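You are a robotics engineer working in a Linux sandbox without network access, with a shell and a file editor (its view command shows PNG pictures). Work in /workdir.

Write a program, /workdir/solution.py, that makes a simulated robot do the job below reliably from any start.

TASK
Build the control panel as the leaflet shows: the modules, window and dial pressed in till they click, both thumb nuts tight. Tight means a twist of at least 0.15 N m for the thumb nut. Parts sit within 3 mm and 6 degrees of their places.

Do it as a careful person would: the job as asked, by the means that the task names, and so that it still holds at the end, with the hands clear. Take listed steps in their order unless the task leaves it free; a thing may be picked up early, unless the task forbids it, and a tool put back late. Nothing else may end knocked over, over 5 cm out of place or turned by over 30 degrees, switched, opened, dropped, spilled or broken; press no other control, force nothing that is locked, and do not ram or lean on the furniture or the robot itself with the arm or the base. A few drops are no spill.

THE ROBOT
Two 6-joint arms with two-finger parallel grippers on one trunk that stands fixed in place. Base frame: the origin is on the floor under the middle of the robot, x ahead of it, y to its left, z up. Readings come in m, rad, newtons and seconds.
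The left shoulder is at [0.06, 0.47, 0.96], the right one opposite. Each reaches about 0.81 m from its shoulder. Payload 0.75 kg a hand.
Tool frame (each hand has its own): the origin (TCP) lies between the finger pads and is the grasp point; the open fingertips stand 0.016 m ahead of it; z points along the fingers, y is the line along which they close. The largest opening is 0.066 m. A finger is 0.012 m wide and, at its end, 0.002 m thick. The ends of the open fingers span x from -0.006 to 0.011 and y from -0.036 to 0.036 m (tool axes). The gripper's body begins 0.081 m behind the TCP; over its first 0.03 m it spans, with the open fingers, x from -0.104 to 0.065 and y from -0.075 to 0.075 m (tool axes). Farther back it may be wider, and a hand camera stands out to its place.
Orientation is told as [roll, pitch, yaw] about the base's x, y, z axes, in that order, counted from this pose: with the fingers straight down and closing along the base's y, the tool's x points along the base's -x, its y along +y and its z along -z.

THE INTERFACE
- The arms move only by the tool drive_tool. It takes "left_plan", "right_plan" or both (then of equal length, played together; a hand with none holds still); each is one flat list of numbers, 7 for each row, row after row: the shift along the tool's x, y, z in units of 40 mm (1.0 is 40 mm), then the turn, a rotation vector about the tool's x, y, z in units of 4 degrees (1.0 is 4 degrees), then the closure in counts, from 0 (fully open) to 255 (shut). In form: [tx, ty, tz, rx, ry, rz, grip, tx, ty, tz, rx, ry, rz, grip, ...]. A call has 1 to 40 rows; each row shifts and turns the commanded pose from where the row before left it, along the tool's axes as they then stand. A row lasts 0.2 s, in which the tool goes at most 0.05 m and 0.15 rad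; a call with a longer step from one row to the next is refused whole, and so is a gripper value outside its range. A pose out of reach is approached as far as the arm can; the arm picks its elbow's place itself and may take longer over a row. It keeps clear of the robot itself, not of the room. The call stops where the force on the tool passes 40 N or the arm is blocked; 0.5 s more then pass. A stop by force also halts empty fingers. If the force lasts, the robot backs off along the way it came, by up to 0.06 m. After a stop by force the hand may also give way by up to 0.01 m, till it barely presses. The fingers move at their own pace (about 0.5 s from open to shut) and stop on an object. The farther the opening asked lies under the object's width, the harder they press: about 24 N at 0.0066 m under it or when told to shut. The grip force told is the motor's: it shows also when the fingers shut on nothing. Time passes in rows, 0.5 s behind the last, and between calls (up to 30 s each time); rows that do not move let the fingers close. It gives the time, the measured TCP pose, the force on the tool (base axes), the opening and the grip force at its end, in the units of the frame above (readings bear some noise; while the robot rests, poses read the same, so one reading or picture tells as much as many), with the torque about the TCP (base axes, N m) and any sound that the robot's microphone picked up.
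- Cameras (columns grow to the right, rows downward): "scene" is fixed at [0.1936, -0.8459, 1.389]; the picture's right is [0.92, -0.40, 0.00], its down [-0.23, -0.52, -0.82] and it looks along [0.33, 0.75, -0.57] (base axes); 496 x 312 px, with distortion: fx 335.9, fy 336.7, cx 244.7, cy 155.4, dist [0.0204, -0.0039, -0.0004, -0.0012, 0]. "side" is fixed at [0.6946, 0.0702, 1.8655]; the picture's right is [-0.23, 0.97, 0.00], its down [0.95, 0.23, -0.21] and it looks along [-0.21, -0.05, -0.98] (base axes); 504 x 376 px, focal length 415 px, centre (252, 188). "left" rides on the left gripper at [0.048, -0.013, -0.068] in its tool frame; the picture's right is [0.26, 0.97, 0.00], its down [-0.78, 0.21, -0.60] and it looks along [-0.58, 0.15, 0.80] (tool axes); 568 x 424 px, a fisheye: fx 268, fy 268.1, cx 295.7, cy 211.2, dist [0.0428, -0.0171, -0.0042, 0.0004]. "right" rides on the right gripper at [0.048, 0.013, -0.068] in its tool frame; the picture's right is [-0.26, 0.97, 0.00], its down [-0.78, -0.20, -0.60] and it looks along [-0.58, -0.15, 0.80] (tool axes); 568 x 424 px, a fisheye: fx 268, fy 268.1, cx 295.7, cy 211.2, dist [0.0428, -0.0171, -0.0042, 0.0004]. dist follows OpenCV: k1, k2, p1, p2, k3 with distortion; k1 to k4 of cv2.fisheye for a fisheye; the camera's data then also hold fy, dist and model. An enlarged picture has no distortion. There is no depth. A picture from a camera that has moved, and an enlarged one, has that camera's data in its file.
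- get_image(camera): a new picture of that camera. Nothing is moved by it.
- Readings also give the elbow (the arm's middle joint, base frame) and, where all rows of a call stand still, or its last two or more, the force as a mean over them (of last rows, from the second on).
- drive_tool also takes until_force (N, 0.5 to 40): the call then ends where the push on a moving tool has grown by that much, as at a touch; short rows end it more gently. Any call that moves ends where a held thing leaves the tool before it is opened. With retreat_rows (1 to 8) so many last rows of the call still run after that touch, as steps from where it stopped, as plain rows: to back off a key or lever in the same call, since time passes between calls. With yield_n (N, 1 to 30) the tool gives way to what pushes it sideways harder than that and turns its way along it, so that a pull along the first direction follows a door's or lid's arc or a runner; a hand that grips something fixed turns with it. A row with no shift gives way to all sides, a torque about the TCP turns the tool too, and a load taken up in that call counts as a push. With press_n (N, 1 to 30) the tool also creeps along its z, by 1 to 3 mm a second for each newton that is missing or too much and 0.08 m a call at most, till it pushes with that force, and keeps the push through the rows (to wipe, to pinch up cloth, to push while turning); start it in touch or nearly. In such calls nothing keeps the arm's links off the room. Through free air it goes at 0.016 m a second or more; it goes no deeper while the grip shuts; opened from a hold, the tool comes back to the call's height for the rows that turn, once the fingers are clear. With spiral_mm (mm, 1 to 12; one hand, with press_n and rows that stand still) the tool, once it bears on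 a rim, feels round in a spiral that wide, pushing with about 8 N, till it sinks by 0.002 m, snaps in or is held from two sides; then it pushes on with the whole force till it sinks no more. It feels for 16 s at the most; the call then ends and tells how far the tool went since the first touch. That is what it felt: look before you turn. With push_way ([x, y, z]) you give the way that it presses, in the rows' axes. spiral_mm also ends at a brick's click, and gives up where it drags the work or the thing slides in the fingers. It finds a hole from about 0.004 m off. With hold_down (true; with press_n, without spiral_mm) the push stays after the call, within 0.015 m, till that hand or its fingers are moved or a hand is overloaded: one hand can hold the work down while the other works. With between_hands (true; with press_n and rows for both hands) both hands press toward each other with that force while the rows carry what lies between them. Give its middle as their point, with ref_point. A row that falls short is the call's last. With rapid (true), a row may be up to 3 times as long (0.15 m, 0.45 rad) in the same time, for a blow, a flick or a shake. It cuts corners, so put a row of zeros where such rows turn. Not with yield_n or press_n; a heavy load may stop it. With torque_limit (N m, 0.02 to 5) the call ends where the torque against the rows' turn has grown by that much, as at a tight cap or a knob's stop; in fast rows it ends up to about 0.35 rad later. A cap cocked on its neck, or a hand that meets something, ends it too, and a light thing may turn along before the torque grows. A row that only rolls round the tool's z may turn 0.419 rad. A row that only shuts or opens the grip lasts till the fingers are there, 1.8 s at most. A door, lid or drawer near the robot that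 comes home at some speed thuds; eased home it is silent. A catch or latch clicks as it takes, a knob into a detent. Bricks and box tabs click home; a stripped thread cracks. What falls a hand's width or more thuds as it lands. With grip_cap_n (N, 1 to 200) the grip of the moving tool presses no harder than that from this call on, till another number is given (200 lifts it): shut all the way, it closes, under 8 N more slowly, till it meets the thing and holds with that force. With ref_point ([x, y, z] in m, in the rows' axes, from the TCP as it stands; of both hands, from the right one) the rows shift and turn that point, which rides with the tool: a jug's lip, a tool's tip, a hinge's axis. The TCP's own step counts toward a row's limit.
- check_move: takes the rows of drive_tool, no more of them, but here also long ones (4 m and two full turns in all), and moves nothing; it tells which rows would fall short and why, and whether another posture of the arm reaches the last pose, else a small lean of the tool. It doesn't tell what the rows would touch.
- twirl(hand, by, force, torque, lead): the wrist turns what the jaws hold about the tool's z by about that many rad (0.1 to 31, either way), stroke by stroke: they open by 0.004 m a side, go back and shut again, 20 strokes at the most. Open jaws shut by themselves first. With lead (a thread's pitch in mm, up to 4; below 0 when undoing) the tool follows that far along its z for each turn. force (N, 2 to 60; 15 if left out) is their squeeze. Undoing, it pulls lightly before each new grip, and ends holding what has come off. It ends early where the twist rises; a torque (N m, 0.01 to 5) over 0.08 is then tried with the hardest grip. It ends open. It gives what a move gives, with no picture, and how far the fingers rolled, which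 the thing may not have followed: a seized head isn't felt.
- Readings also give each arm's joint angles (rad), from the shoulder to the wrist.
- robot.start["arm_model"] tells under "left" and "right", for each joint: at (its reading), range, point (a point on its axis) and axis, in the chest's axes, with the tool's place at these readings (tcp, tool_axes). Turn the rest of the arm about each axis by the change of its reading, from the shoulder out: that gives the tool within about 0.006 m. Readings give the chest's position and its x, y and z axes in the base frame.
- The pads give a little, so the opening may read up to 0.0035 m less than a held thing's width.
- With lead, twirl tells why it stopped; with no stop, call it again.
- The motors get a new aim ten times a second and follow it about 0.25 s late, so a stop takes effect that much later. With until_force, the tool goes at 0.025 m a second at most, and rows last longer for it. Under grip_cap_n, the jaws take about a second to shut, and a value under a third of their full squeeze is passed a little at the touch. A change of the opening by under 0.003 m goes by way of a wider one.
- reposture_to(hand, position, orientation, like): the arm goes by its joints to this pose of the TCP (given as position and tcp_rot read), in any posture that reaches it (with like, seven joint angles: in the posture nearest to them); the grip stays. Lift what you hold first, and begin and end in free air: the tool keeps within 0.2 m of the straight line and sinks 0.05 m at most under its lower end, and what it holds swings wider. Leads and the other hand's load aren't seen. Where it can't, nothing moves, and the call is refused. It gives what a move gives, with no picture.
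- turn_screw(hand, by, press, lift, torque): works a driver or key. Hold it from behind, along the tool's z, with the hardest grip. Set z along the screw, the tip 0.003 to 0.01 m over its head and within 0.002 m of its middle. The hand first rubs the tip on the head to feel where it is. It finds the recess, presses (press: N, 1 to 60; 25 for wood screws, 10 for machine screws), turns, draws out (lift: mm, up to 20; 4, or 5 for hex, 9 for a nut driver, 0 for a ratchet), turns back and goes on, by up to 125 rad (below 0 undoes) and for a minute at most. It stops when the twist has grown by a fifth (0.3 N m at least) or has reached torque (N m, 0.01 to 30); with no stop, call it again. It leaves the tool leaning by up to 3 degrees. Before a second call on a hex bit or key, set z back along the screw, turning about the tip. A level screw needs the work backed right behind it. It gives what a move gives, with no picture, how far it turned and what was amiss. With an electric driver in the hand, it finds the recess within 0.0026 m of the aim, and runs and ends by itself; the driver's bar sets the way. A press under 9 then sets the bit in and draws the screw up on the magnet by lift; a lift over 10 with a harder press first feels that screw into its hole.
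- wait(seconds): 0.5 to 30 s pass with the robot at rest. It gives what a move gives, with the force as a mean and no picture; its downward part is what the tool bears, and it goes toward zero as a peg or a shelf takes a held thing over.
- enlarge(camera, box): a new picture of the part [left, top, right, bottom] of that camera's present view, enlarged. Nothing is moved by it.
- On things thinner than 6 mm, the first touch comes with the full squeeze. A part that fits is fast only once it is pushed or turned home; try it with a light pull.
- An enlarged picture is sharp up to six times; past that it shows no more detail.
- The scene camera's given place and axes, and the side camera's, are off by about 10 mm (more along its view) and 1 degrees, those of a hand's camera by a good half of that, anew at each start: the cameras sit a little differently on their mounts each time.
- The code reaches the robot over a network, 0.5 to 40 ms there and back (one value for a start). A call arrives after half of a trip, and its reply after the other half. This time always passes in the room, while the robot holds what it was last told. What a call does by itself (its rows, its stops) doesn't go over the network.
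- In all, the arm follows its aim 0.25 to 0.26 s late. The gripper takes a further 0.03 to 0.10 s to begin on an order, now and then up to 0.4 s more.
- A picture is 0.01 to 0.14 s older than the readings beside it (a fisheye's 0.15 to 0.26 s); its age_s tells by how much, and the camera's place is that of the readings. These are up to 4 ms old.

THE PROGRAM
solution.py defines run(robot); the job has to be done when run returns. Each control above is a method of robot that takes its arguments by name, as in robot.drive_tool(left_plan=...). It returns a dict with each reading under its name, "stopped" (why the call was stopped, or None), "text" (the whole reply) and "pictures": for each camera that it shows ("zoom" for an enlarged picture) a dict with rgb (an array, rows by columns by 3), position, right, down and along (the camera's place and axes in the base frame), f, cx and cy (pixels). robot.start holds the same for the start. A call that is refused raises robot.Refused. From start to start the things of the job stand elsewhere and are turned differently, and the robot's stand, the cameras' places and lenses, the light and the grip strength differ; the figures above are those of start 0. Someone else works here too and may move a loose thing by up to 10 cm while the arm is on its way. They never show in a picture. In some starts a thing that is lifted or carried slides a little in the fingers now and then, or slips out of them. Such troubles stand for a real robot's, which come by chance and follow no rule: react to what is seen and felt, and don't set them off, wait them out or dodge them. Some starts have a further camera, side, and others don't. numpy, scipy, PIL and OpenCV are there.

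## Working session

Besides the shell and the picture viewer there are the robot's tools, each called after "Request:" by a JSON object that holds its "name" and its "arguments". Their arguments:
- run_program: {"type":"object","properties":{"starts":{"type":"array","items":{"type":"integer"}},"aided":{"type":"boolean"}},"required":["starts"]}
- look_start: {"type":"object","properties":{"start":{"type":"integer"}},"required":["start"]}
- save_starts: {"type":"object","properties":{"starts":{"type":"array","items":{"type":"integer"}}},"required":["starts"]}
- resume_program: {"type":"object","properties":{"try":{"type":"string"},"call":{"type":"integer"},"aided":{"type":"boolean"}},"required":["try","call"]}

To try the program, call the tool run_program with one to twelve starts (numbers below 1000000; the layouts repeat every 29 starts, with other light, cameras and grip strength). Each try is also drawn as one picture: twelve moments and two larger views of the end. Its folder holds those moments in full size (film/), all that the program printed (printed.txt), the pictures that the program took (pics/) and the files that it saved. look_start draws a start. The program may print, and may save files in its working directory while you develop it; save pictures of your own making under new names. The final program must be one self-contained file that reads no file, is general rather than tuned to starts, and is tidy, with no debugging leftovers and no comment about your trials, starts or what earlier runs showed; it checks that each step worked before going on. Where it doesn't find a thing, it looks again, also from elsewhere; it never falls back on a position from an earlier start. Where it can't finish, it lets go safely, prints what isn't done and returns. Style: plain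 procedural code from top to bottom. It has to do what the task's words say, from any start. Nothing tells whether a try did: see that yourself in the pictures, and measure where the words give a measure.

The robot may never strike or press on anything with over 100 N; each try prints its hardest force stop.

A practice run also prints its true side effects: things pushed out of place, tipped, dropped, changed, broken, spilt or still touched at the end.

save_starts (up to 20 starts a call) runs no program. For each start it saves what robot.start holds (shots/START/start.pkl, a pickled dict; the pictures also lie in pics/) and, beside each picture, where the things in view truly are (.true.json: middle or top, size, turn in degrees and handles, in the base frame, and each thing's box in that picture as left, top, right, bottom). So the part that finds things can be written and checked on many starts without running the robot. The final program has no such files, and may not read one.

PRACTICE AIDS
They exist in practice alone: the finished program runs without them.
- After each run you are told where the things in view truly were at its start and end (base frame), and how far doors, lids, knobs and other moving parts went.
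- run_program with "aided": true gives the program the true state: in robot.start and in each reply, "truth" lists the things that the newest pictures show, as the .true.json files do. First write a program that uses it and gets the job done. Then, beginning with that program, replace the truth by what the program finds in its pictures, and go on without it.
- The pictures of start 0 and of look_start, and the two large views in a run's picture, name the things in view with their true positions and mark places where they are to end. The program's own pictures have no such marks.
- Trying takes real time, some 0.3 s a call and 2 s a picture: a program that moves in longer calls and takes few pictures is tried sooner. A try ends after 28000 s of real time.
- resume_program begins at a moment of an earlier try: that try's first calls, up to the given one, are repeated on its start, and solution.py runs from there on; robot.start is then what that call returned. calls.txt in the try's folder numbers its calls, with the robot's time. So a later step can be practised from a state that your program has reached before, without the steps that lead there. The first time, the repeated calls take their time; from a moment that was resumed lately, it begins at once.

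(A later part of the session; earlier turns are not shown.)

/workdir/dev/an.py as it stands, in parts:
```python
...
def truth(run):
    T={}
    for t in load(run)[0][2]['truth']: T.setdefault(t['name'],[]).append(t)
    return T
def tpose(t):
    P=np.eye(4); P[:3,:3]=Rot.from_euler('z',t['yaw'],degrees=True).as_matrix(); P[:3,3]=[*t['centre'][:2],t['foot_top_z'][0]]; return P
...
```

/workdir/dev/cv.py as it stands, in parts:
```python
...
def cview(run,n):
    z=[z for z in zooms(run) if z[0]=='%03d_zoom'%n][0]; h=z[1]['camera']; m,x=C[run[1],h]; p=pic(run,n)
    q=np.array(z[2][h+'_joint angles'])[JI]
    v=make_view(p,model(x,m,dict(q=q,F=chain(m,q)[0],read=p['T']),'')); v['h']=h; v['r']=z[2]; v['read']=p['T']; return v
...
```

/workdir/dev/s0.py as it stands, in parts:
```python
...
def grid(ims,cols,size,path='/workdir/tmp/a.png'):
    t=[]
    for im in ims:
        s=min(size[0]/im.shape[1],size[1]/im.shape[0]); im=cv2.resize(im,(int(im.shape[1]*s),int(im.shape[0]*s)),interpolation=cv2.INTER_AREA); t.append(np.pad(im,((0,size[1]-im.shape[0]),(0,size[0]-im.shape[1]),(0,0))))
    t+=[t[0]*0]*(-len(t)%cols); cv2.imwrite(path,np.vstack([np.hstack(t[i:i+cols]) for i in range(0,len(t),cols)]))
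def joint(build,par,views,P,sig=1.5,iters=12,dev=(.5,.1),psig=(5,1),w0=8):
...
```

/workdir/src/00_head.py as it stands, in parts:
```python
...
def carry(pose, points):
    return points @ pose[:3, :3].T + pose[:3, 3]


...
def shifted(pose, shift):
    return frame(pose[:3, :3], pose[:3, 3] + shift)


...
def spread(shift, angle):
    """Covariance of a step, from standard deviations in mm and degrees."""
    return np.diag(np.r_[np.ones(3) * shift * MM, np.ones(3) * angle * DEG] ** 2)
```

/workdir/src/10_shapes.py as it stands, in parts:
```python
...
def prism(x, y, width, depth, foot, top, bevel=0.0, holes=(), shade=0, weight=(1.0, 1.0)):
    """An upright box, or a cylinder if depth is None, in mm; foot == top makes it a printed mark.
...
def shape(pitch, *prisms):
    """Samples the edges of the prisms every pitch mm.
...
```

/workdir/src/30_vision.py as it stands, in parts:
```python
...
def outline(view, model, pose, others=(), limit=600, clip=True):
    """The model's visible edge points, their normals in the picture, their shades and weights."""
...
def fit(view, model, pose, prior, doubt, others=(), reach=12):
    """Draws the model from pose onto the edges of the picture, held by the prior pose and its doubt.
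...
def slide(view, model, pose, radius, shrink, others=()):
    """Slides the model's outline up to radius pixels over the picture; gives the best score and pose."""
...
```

View /workdir/tmp/a.png

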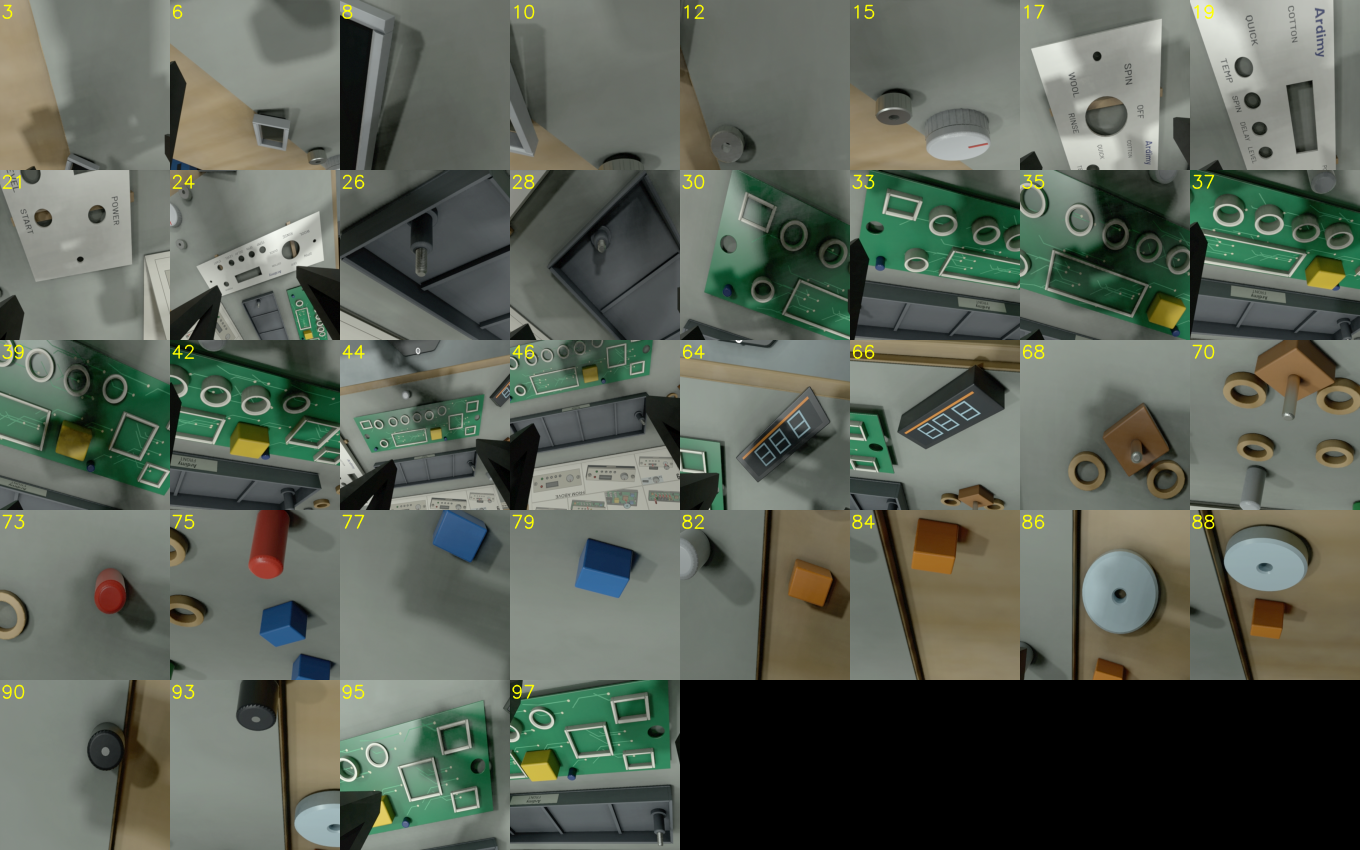

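```bash
cd /workdir/dev; cat > c11.py <<'E'
from cv import *
T=truth(7); out=[]
def go(build,par,ns,P,run=(7,0),w0=1.6,show=-1,tilt=.7,sig=1):
    V=[cview(run,n) for n in ns]; m=build(**par)
    for v in V:
        Q=slide(v,m,P,v['f']*.025,3)[1]; Q=fit(v,m,Q,Q,spread(1,np.array([tilt,tilt,1.5])),reach=8)['pose']
        v['pose']=shifted(v['pose'],carry(P,m['high']/2*Z)-carry(Q,m['high']/2*Z))
    par,ims,P=joint(build,par,V,P,sig=sig,w0=w0,dev=(.7,.2),psig=(.7,tilt))
    u=outline(V[show],build(**par),P)['pixels']; a=np.maximum(u.min(0)-15,0).astype(int); b=(u.max(0)+15).astype(int); out.append(ims[show][a[1]:b[1],a[0]:b[0]])
go(lambda w,d,b,sy,sw,sd:shape(1,prism(0,0,w,d,0,18,b),prism(0,sy,sw,sd,18,18,shade=1)),dict(w=80,d=30,b=.8,sy=-12,sw=72,sd=2.5),(64,66),tpose(T['display module'][0]),w0=4,sig=3)
go(lambda w,h,b,s,sb:shape(1,prism(0,0,w,w,0,h,b),prism(0,0,s,None,h,36,sb)),dict(w=28,h=12,b=.8,s=6,sb=1),(68,70),tpose(T['selector switch'][0]),w0=4)
go(lambda w,b:shape(1,prism(0,0,w,None,0,30,b)),dict(w=14,b=1.5),(73,75),tpose(T['red push button'][0]),w0=3)
go(lambda w,d,h,b:shape(1,prism(0,0,w,d,0,h,b)),dict(w=20,d=15,h=16,b=.8),(77,79),tpose(T['relay'][0]),w0=3)
go(lambda w,h,b,i:shape(1,prism(0,0,w,None,0,h,b,[(0,0,i,None)])),dict(w=40,h=10,b=.8,i=7),(86,88),tpose(T['light ring'][0]),w0=3)
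go(lambda w,h,b,i:shape(1,prism(0,0,w,None,0,h,b),prism(0,0,i,None,h,h,shade=1)),dict(w=14,h=15,b=.8,i=3.5),(90,93),tpose(T['buzzer'][0]),w0=3)
K=tpose(T['panel housing'][0])
go(lambda o,i,h,x,y:shape(1,*[prism(x+a*50,y,o,None,0,h,0,[(x+a*50,y,i,None)],shade=1) for a in (0,1)]),dict(o=24,i=15,h=5,x=-260,y=-27.5),(68,70),K,w0=2)
def housing(L,D,H,rx,rh,bd,pd,ph,sd,w):
    P=[prism(0,0,L,D,0,H,0,[(0,0,L-2*w,D-2*w)],0)]
    P+=[prism(x,0,3,92,3,rh,shade=1,weight=(.5,0)) for x in (-rx,0,rx)]
    for x in (-138,138): P+=[prism(x,0,bd,None,3,8),prism(x,0,pd,None,8,ph,1.2),prism(x,0,sd,None,ph,45,1)]
    return shape(1.5,*P,prism(0,0,L-2*w-.1,D-2*w-.1,0,3,weight=(.5,0)))
go(housing,dict(L=306,D=102,H=20,rx=80,rh=8,bd=18,pd=12,ph=30,sd=6,w=3),(28,33,37,42,44,46,97,26),K,w0=1.3,tilt=.2,sig=.5)
import s0; s0.grid(out,4,(380,330))
E
python3 c11.py | sed 's/([0-9.]*)//g'
```

```text
w=78.98, d=29.56, b=-0.85, sy=-12.00, sw=72.00, sd=2.50
   [ 0.97  0.81] [372.99 170.37 748.29] [ 1.10  0.36 -44.14]
w=28.94, h=12.30, b=0.82, s=6.32, sb=0.05
   [ 0.29  0.38] [515.78 201.13 749.34] [ 0.26 -0.16 -139.98]
w=13.94, b=0.74
   [ 1.00  0.91] [515.97 326.06 748.32] [ 0.27 -1.47 -27.01]Traceback (most recent call last):
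  File "/workdir/dev/c11.py", line 13, in <module>
    go(lambda w,d,h,b:shape(1,prism(0,0,w,d,0,h,b)),dict(w=20,d=15,h=16,b=.8),(77,79),tpose(T['relay'][0]),w0=3)
    ~~^^^^^^^^^^^^^^^^^^^^^^^^^^^^^^^^^^^^^^^^^^^^^^^^^^^^^^^^^^^^^^^^^^^^^^^^^^^^^^^^^^^^^^^^^^^^^^^^^^^^^^^^^^
  File "/workdir/dev/c11.py", line 8, in go
    par,ims,P=joint(build,par,V,P,sig=sig,w0=w0,dev=(.7,.2),psig=(.7,tilt))
              ~~~~~^^^^^^^^^^^^^^^^^^^^^^^^^^^^^^^^^^^^^^^^^^^^^^^^^^^^^^^^
  File "/workdir/dev/cv.py", line 13, in joint
    Q=nudged(P,devs[i]); line=outline(v,m,Q,limit=3000); off,st=edge_candidates(v,line,int(2*wd+3))
                                                                ~~~~~~~~~~~~~~~^^^^^^^^^^^^^^^^^^^^
  File "/workdir/src/30_vision.py", line 63, in edge_candidates
    profile = sum(sample(view["smooth"], spots + k * aside) for k in (-1, 0, 1)) / 3
              ~~~^^^^^^^^^^^^^^^^^^^^^^^^^^^^^^^^^^^^^^^^^^^^^^^^^^^^^^^^^^^^^^^
  File "/workdir/src/30_vision.py", line 63, in <genexpr>
    profile = sum(sample(view["smooth"], spots + k * aside) for k in (-1, 0, 1)) / 3
                  ~~~~~~^^^^^^^^^^^^^^^^^^^^^^^^^^^^^^^^^^^
  File "/workdir/src/30_vision.py", line 19, in sample
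    return cv2.remap(image, pixels[..., 0], pixels[..., 1], cv2.INTER_LINEAR, borderMode=cv2.BORDER_REPLICATE)
           ~~~~~~~~~^^^^^^^^^^^^^^^^^^^^^^^^^^^^^^^^^^^^^^^^^^^^^^^^^^^^^^^^^^^^^^^^^^^^^^^^^^^^^^^^^^^^^^^^^^
cv2.error: OpenCV(4.12.0) /io/opencv/modules/imgproc/src/imgwarp.cpp:1703: error: (-215:Assertion failed) !_map1.empty() in function 'remap'
```

View /workdir/tmp/a.png

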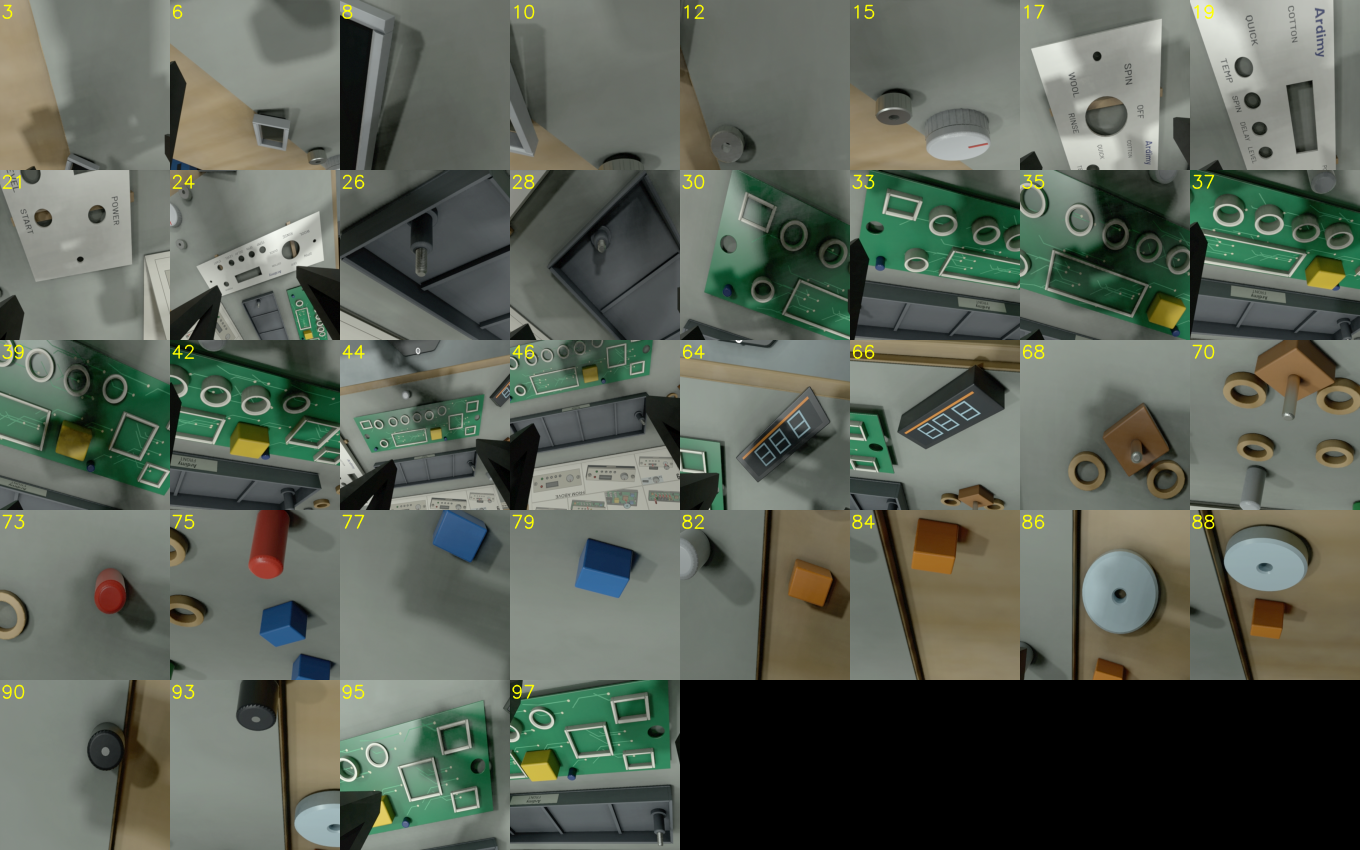

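```bash
cd /workdir && ls -la src dev && wc -l src/*.py dev/*.py
```

```text
dev:
total 1400
drwxr-xr-x 2 agent agent    4096 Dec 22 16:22 .
drwxr-xr-x 9 agent agent    4096 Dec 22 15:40 ..
-rw-r--r-- 1 agent agent    2831 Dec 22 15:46 an.py
-rw-r--r-- 1 agent agent    2507 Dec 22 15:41 base.py
-rw-r--r-- 1 agent agent    1403 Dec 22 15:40 c1.py
-rw-r--r-- 1 agent agent    2348 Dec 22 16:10 c10.py
-rw-r--r-- 1 agent agent    2106 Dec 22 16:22 c11.py
-rw-r--r-- 1 agent agent    1320 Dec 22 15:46 c2.py
-rw-r--r-- 1 agent agent    2137 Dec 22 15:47 c3.py
-rw-r--r-- 1 agent agent     863 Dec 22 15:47 c4.py
-rw-r--r-- 1 agent agent     331 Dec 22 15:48 c5.py
-rw-r--r-- 1 agent agent    1523 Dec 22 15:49 c6.py
-rw-r--r-- 1 agent agent    1880 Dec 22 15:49 c7.py
-rw-r--r-- 1 agent agent    1306 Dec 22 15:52 c8.py
-rw-r--r-- 1 agent agent    1348 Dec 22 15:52 c9.py
-rw-r--r-- 1 agent agent    1977 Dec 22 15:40 cad.py
-rw-r--r-- 1 agent agent 1292762 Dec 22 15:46 cal.pkl
-rw-r--r-- 1 agent agent    6415 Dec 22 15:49 calx.pkl
-rw-r--r-- 1 agent agent    2288 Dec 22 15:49 cv.py
-rw-r--r-- 1 agent agent     466 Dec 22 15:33 e1.py
-rw-r--r-- 1 agent agent     962 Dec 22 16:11 e10.py
-rw-r--r-- 1 agent agent     735 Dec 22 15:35 e2.py
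-rw-r--r-- 1 agent agent    2127 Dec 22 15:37 e3.py
-rw-r--r-- 1 agent agent    1623 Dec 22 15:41 e4.py
-rw-r--r-- 1 agent agent    1585 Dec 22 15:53 e5.py
-rw-r--r-- 1 agent agent    1087 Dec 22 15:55 e6.py
-rw-r--r-- 1 agent agent    1305 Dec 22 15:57 e7.py
-rw-r--r-- 1 agent agent    1088 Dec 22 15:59 e8.py
-rw-r--r-- 1 agent agent    2548 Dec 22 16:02 e9.py
-rw-r--r-- 1 agent agent    1632 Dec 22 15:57 h.py
-rw-r--r-- 1 agent agent     891 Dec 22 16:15 log.py
-rw-r--r-- 1 agent agent    3747 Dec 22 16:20 s0.py
-rw-r--r-- 1 agent agent    1163 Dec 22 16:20 s1.py
-rw-r--r-- 1 agent agent     699 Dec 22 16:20 s2.py

src:
total 56
drwxr-xr-x 2 agent agent 4096 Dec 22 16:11 .
drwxr-xr-x 9 agent agent 4096 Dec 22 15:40 ..
-rw-r--r-- 1 agent agent 1616 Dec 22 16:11 00_head.py
-rw-r--r-- 1 agent agent 5978 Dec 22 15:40 10_shapes.py
-rw-r--r-- 1 agent agent 1052 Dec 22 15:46 20_parts.py
-rw-r--r-- 1 agent agent 9209 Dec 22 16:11 30_vision.py
-rw-r--r-- 1 agent agent 5290 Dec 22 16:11 40_arms.py
-rw-r--r-- 1 agent agent 9599 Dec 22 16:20 50_looking.py
   63 src/00_head.py
  120 src/10_shapes.py
   22 src/20_parts.py
  169 src/30_vision.py
  117 src/40_arms.py
  190 src/50_looking.py
   58 dev/an.py
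   49 dev/base.py
   14 dev/c1.py
   33 dev/c10.py
   24 dev/c11.py
   25 dev/c2.py
   42 dev/c3.py
   20 dev/c4.py
    8 dev/c5.py
   20 dev/c6.py
   26 dev/c7.py
   21 dev/c8.py
   23 dev/c9.py
   34 dev/cad.py
   30 dev/cv.py
   14 dev/e1.py
   14 dev/e10.py
   14 dev/e2.py
   36 dev/e3.py
   29 dev/e4.py
   24 dev/e5.py
   15 dev/e6.py
   13 dev/e7.py
   17 dev/e8.py
   37 dev/e9.py
   26 dev/h.py
   18 dev/log.py
   54 dev/s0.py
   16 dev/s1.py
   11 dev/s2.py
 1446 total
```

```bash
cd /workdir && cat src/00_head.py src/10_shapes.py src/20_parts.py src/30_vision.py
```

```text
"""Builds the control panel of the leaflet with two arms and their hand cameras."""
import cv2
import numpy as np
from scipy import ndimage
from scipy.optimize import least_squares
from scipy.spatial.transform import Rotation

MM = 0.001
DEG = np.pi / 180
X, Y, Z = np.eye(3)


# ---------------------------------------------------------------- poses

def unit(v):
    return v / (np.linalg.norm(v, axis=-1, keepdims=True) + 1e-12)


def turn(vector):
    return cv2.Rodrigues(np.asarray(vector, float))[0]


def turn_vector(rotation):
    return Rotation.from_matrix(rotation).as_rotvec()


def frame(rotation=None, place=(0, 0, 0)):
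    pose = np.eye(4)
    if rotation is not None:
        pose[:3, :3] = rotation
    pose[:3, 3] = place
    return pose


def inverse(pose):
    return frame(pose[:3, :3].T, -pose[:3, :3].T @ pose[:3, 3])


def carry(pose, points):
    return points @ pose[:3, :3].T + pose[:3, 3]


def nudged(pose, step):
    """The pose shifted by step[:3] and turned about its origin by step[3:], in the outer axes."""
    return frame(turn(step[3:]) @ pose[:3, :3], pose[:3, 3] + step[:3])


def shifted(pose, shift):
    return frame(pose[:3, :3], pose[:3, 3] + shift)


def difference(pose, other):
    """The step that nudges other onto pose."""
    return np.r_[pose[:3, 3] - other[:3, 3], turn_vector(pose[:3, :3] @ other[:3, :3].T)]


def yaw_of(pose):
    return np.arctan2(pose[1, 0], pose[0, 0])


def spread(shift, angle):
    """Covariance of a step, from standard deviations in mm and degrees."""
    return np.diag(np.r_[np.ones(3) * shift * MM, np.ones(3) * angle * DEG] ** 2)


# ---------------------------------------------------------------- shapes

def prism(x, y, width, depth, foot, top, bevel=0.0, holes=(), shade=0, weight=(1.0, 1.0)):
    """An upright box, or a cylinder if depth is None, in mm; foot == top makes it a printed mark.

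    holes are (x, y, width, depth) and go right through. shade is 1 if the top face is brighter
    than what borders on it, -1 if darker. weight tells how well the top and the other edges show.
    """
    def section(x, y, width, depth):
        return np.array([x, y, width / 2, (width if depth is None else depth) / 2]) * MM, depth is None

    return {"section": section(x, y, width, depth), "foot": foot * MM, "top": top * MM, "bevel": bevel * MM,
            "holes": [section(*hole) for hole in holes], "shade": shade, "weight": weight}


def rim(section, pitch):
    """Points round a section, and the outward normals there."""
    (x, y, a, b), is_round = section
    if is_round:
        count = max(12, int(2 * np.pi * a / pitch + 0.3))
        angle = (np.arange(count) + 0.5) * 2 * np.pi / count
        normals = np.c_[np.cos(angle), np.sin(angle), 0 * angle]
        return [x, y, 0] + a * normals, normals
    points, normals = [], []
    for normal, along, out, half in ((X, Y, a, b), (Y, -X, b, a), (-X, -Y, a, b), (-Y, X, b, a)):
        count = max(1, int(2 * half / pitch + 0.3))
        offsets = ((np.arange(count) + 0.5) / count * 2 - 1) * max(half - 0.6 * MM, 0)
        points.append([x, y, 0] + out * normal + offsets[:, None] * along)
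        normals.append(np.tile(normal, (count, 1)))
    return np.vstack(points), np.vstack(normals)


def shape(pitch, *prisms):
    """Samples the edges of the prisms every pitch mm.

    A row of edges holds: point, tangent, the normals of the two faces, bevel, shade, weight.
    A cylinder's flanks are its axis with the radius as bevel and no faces.
    """
    pitch *= MM
    rows = []

    def add(points, tangent, first, second, bevel, shade, weight):
        columns = [np.broadcast_to(v, points.shape) for v in (points, tangent, first, second, [bevel, shade, weight])]
        if weight:
            rows.append(np.hstack(columns))

    for body in prisms:
        foot, top, (top_weight, side_weight) = body["foot"], body["top"], body["weight"]
        for section, sign in [(body["section"], 1)] + [(hole, -1) for hole in body["holes"]]:
            bevel = body["bevel"]
            points, normals = rim(section, pitch)
            normals = sign * normals
            points = points - bevel * normals
            add(points + (top - bevel) * Z, np.cross(Z, normals), normals, Z, bevel, body["shade"], top_weight)
            if top == foot:
                continue
            add(points + (foot + bevel) * Z, np.cross(Z, normals), normals, -Z, bevel, 0, side_weight)
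            count = int((top - foot - 2 * bevel) / pitch + 0.3)
            if sign < 0 or count < 2:
                continue
            (x, y, a, b), is_round = section
            line = [x, y, foot + bevel] + ((np.arange(count) + 0.5) / count * (top - foot - 2 * bevel))[:, None] * Z
            for i in (-1, 1):
                if is_round:
                    add(line, i * Z, 0, 0, a, 0, side_weight)
                else:
                    for j in (-1, 1):
                        add(line + [i * (a - bevel), j * (b - bevel), 0], Z, i * X, j * Y, bevel, 0, side_weight)
    solids = [body for body in prisms if body["top"] > body["foot"]]
    low = np.min([[*(s["section"][0][:2] - s["section"][0][2:]), s["foot"]] for s in solids], axis=0)
    high = np.max([[*(s["section"][0][:2] + s["section"][0][2:]), s["top"]] for s in solids], axis=0)
    corners = np.array([[x, y, z] for x in (low[0], high[0]) for y in (low[1], high[1]) for z in (low[2], high[2])])
    return {"edges": np.vstack(rows), "solids": solids, "low": low, "high": high, "corners": corners}


def crossing(section, starts, ways):
    """Where the rays starts + t * ways enter and leave a section."""
    (x, y, a, b), is_round = section
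    p, d = starts[:, :2] - [x, y], ways[:, :2] + 1e-12
    if is_round:
        dd = (d * d).sum(1)
        middle = -(p * d).sum(1) / dd
        half = np.sqrt(np.maximum(middle ** 2 - ((p * p).sum(1) - a * a) / dd, 0))
        return middle - half, middle + half
    middle, half = -p / d, [a, b] / np.abs(d)
    return (middle - half).max(1), (middle + half).min(1)


def hidden(model, points, eye):
    """Which points the model hides from the eye, all in the model's frame."""
    ways = unit(eye - points)
    rise = ways[:, 2] + 1e-12
    result = np.zeros(len(points), bool)
    for body in model["solids"]:
        low, high = (body["foot"] - points[:, 2]) / rise, (body["top"] - points[:, 2]) / rise
        enter, leave = crossing(body["section"], points, ways)
        enter = np.maximum(np.maximum(enter, np.minimum(low, high)), 0.3 * MM + 1.5 * body["bevel"])
        leave = np.minimum(leave, np.maximum(low, high))
        hit = np.flatnonzero(leave > enter + 0.05 * MM)
        for hole in body["holes"]:
            first, last = crossing(hole, points[hit], ways[hit])
            hit = hit[(first > enter[hit] + 0.05 * MM) | (last < leave[hit] - 0.05 * MM)]
        result[hit] = True
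    return result


def edge_points(edges, eye):
    """Where the edges show from the eye, allowing for their bevels, and which of them face it."""
    points, tangents, first, second = edges[:, 0:3], edges[:, 3:6], edges[:, 6:9], edges[:, 9:12]
    sight = unit(eye - points)
    a, b = (first * sight).sum(1), (second * sight).sum(1)
    across = unit(np.cross(tangents, sight))
    across[(across * (first + second)).sum(1) < 0] *= -1
    crease = (a > 0) & (b > 0)
    across[crease] = unit(first + second)[crease]
    flank = ~first.any(1)
    facing = flank | ((np.maximum(a, b) > 0.08) & ~(crease & (np.minimum(a, b) < 0.02)))
    return points + edges[:, 12:13] * across, facing & (np.abs((tangents * sight).sum(1)) < 0.985)


# ---------------------------------------------------------------- the kit
# A part's x runs along the panel to the right, its y to the back, its z up from its foot.

BUTTON_SPOTS = [(-24, -25), (4, -25), (32, -25), (60, -25), (94, -25), (100, 22)]
POST_SPOTS = [(-138, 0), (138, 0)]


def socket(x, y, width, depth, top):
    outer = (width + 5.7, None) if depth is None else (width + 5.35, depth + 5.35)
    inner = (width + 0.8, None if depth is None else depth + 0.8)
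    return prism(x, y, *outer, 2, top, holes=[(x, y, *inner)], shade=1, weight=(1, 0.3))


BOARD = shape(
    2,
    prism(0, 0, 296, 92, 0, 2, holes=[(x, y, 13, None) for x, y in POST_SPOTS], weight=(1, 0)),
    *[socket(x, y, 14, None, 11.9) for x, y in BUTTON_SPOTS],
    socket(-54, -29, 14, None, 5.9), socket(124, -28, 18, 12, 6.7), socket(32, 20, 80, 30, 6.7),
    socket(-85, 0, 28, 28, 6.7), socket(-122, 27, 20, 15, 6.7), socket(-122, -27, 20, 15, 6.7),
    prism(-35, 18, 26, 24, 2, 19, 0.6), prism(128, 34, 8, None, 2, 12, 0.6), prism(-58, 37, 8, None, 2, 12, 0.6))


# ---------------------------------------------------------------- fitting shapes to pictures

def project(view, points):
    """Pixels of points that are given in the camera's frame."""
    return points[..., :2] / np.maximum(points[..., 2:], 1e-3) * view["f"] + view["centre"]


def on_level(view, pixels, height):
    """Where the rays through the pixels meet the level at that height."""
    rays = np.c_[(pixels - view["centre"]) / view["f"], np.ones(len(pixels))] @ view["pose"][:3, :3].T
    eye = view["pose"][:3, 3]
    return eye + rays * ((height - eye[2]) / np.minimum(rays[:, 2:], -1e-3))


def sample(image, pixels):
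    pixels = pixels.astype(np.float32)
    return cv2.remap(image, pixels[..., 0], pixels[..., 1], cv2.INTER_LINEAR, borderMode=cv2.BORDER_REPLICATE)


def in_sight(view, pixels):
    """Which pixels lie in the picture and not on the hand's own fingers."""
    height, width = view["free"].shape
    column, row = np.round(pixels).astype(int).T
    inside = (column > 2) & (column < width - 3) & (row > 2) & (row < height - 3)
    return inside & view["free"][np.clip(row, 0, height - 1), np.clip(column, 0, width - 1)]


def outline(view, model, pose, others=(), limit=600, clip=True):
    """The model's visible edge points, their normals in the picture, their shades and weights."""
    to_camera = inverse(view["pose"]) @ pose
    eye = inverse(to_camera)[:3, 3]
    edges = model["edges"]
    points, keep = edge_points(edges, eye)
    seen = carry(to_camera, points)
    keep &= seen[:, 2] > 0.02
    if clip:
        keep &= in_sight(view, project(view, seen))
    index = np.flatnonzero(keep)
    if len(index) > limit:
        index = index[np.linspace(0, len(index) - 1, limit).astype(int)]
    index = index[~hidden(model, points[index], eye)]
    for other_model, other_pose in others:
        over = inverse(other_pose) @ pose
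        index = index[~hidden(other_model, carry(over, points[index]), carry(over, eye))]
    edges, seen = edges[index], seen[index]
    pixels = project(view, seen)
    along = unit(project(view, seen + 1e-4 * edges[:, 3:6] @ to_camera[:3, :3].T) - pixels)
    outward = project(view, seen + 1e-4 * edges[:, 6:9] @ to_camera[:3, :3].T) - pixels
    normals = along[:, ::-1] * [1, -1]
    normals[(normals * outward).sum(1) < 0] *= -1
    return {"index": index, "points": points[index], "pixels": pixels, "normals": normals,
            "shade": edges[:, 13], "weight": edges[:, 14]}


def edge_candidates(view, line, reach):
    """The edges in the picture along each normal: their offsets in pixels and strengths from 0 to 1."""
    steps = np.arange(-reach - 2, reach + 3)
    normals = line["normals"]
    spots = line["pixels"][:, None] + steps[:, None] * normals[:, None]
    aside = 1.6 * normals[:, None, ::-1] * [1, -1]
    profile = sum(sample(view["smooth"], spots + k * aside) for k in (-1, 0, 1)) / 3
    slope = (profile[:, 2:] - profile[:, :-2]) / 2
    size = np.sqrt((slope ** 2).mean(2))
    size[slope.sum(2) * line["shade"][:, None] > 0] *= 0.1
    before, here, after = size[:, :-2], size[:, 1:-1], size[:, 2:]
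    floor = view["noise"] + 0.012 * profile[:, 2:-2].mean(2)
    peak = (here > before) & (here >= after) & (here > floor)
    offsets = steps[2:-2] + np.clip(0.5 * (after - before) / (2 * here - before - after + 1e-6), -0.5, 0.5)
    strength = np.where(peak, (here - floor) / (here + 1.5 * floor), 0)
    best = np.argsort(-strength, axis=1)[:, :6]
    return np.take_along_axis(offsets, best, 1), np.take_along_axis(strength, best, 1)


def edge_motion(view, line, pose):
    """How far the pose has moved the outline along its normals, and the derivative by a step."""
    arms = line["points"] @ pose[:3, :3].T
    seen = carry(inverse(view["pose"]), arms + pose[:3, 3])
    normals = line["normals"]
    moved = ((project(view, seen) - line["pixels"]) * normals).sum(1)
    slope = np.c_[normals, -(normals * seen[:, :2]).sum(1) / seen[:, 2]] * (view["f"] / seen[:, 2:])
    slope = slope @ view["pose"][:3, :3].T
    return moved, np.c_[slope, np.cross(arms, slope)]


def fit(view, model, pose, prior, doubt, others=(), reach=12):
    """Draws the model from pose onto the edges of the picture, held by the prior pose and its doubt.

    Gives the pose, the information that the picture adds, the share of the outline
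    that lies on an edge, and how many points of the outline were in sight.
    """
    stiffness = np.linalg.inv(doubt)
    result = {"pose": pose, "information": np.zeros((6, 6)), "share": 0.0, "count": 0}
    for reach, widths in ((reach, np.geomspace(reach / 2, 1.6, 8)), (5, (2.0, 1.5, 1.2, 1.0, 1.0))):
        line = outline(view, model, pose, others)
        if len(line["index"]) < 12:
            return result
        offsets, strength = edge_candidates(view, line, int(reach))
        thinning = min(1.0, 60 / len(offsets))
        for width in widths:
            moved, slope = edge_motion(view, line, pose)
            misses = offsets - moved[:, None]
            votes = strength * np.exp(-0.5 * (misses / width) ** 2)
            total = votes.sum(1)
            miss = (votes * misses).sum(1) / (total + 1e-9)
            weights = line["weight"] * total / (total + 0.15) * thinning / (0.6 * width) ** 2
            information = slope.T @ (slope * weights[:, None])
            pull = slope.T @ (weights * miss)
            step = np.linalg.solve(information + stiffness, pull + stiffness @ difference(prior, pose))
            pose = nudged(pose, step)
    found = (np.minimum(3 * strength, 1) * np.exp(-0.5 * (misses / 1.5) ** 2)).max(1)
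    return {"pose": pose, "information": information, "pull": pull - information @ step,
            "share": float(np.average(found, weights=line["weight"])), "count": len(found)}


def direction_map(view, shrink):
    """The direction of the edge at each pixel as a doubled angle, weighted by its clearness."""
    if shrink not in view["maps"]:
        image = cv2.resize(view["smooth"], None, fx=1 / shrink, fy=1 / shrink, interpolation=cv2.INTER_AREA)
        dx, dy = (cv2.Sobel(image, cv2.CV_32F, *order, scale=1 / 8) for order in ((1, 0), (0, 1)))
        xx, yy, xy = (dx * dx).mean(2), (dy * dy).mean(2), (dx * dy).mean(2)
        floor = (view["noise"] + 0.03 * image.mean(2)) ** 2
        free = cv2.resize(view["free"].astype(np.float32), image.shape[1::-1], interpolation=cv2.INTER_AREA)
        doubled = np.dstack([xx - yy, 2 * xy]) * (free / (xx + yy + floor))[..., None]
        view["maps"][shrink] = cv2.GaussianBlur(doubled, (0, 0), 0.7).astype(np.float32)
    return view["maps"][shrink]


def slide(view, model, pose, radius, shrink, others=()):
    """Slides the model's outline up to radius pixels over the picture; gives the best score and pose."""
    line = outline(view, model, pose, others, limit=260)
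    if len(line["index"]) < 12:
        return -1.0, pose
    span = int(np.ceil(radius / shrink))
    padded = np.pad(direction_map(view, shrink), ((span + 1,) * 2, (span + 1,) * 2, (0, 0)))
    nx, ny = line["normals"].T
    wanted = (np.c_[nx * nx - ny * ny, 2 * nx * ny] * line["weight"][:, None]).astype(np.float32)
    column, row = (np.round((line["pixels"] + 0.5) / shrink - 0.5).astype(int) + 1).T
    windows = np.lib.stride_tricks.sliding_window_view(padded, (2 * span + 1,) * 2, axis=(0, 1))
    scores = np.tensordot(wanted, windows[row, column], 2) / line["weight"].sum()
    steps = np.arange(-span, span + 1)
    scores -= 0.04 * (steps[:, None] ** 2 + steps ** 2) / span ** 2
    i, j = np.unravel_index(np.argmax(scores), scores.shape)
    middle = line["pixels"].mean(0) - view["centre"]
    rays = unit(np.array([[*middle, view["f"]], [*(middle + shrink * steps[[j, i]]), view["f"]]]))
    depth = carry(inverse(view["pose"]) @ pose, line["points"]).mean(0)
    return float(scores[i, j]), shifted(pose, view["pose"][:3, :3] @ (rays[1] - rays[0]) * np.linalg.norm(depth))


def seek(view, model, pose, shift, angle, others=()):
    """Fits a large model that may be shift mm from the pose in any direction, and turned by angle degrees."""
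    sight = pose[:3, 3] - view["pose"][:3, 3]
    radius = shift * MM * view["f"] / np.linalg.norm(sight)
    guesses = [nudged(pose, np.r_[depth * MM * unit(sight), yaw * DEG * Z])
               for depth in np.linspace(-0.7, 0.7, 2 * (shift // 8) + 1) * shift * (shift >= 8)
               for yaw in np.linspace(-angle, angle, 2 * int(angle / 1.5) + 1)]
    slid = sorted((slide(view, model, guess, radius, 3, others) for guess in guesses), key=lambda s: -s[0])
    return max((fit(view, model, guess, guess, spread(shift, max(angle, 2)), others) for _, guess in slid[:3]),
               key=lambda found: found["share"])


def make_view(picture, pose):
    """Prepares an enlarged picture, taken by a camera at pose, for fitting."""
    image = picture["rgb"].astype(np.float32)
    smooth = cv2.GaussianBlur(image, (0, 0), 0.8)
    noise = 1.5 * float(np.median(np.abs(smooth[::4, 2:] - smooth[::4, :-2])))
    return {"smooth": smooth, "noise": max(noise, 0.3), "f": picture["f"], "pose": pose, "maps": {},
            "centre": np.array([picture["cx"], picture["cy"]]) - 0.5, "free": np.ones(image.shape[:2], bool)}
```

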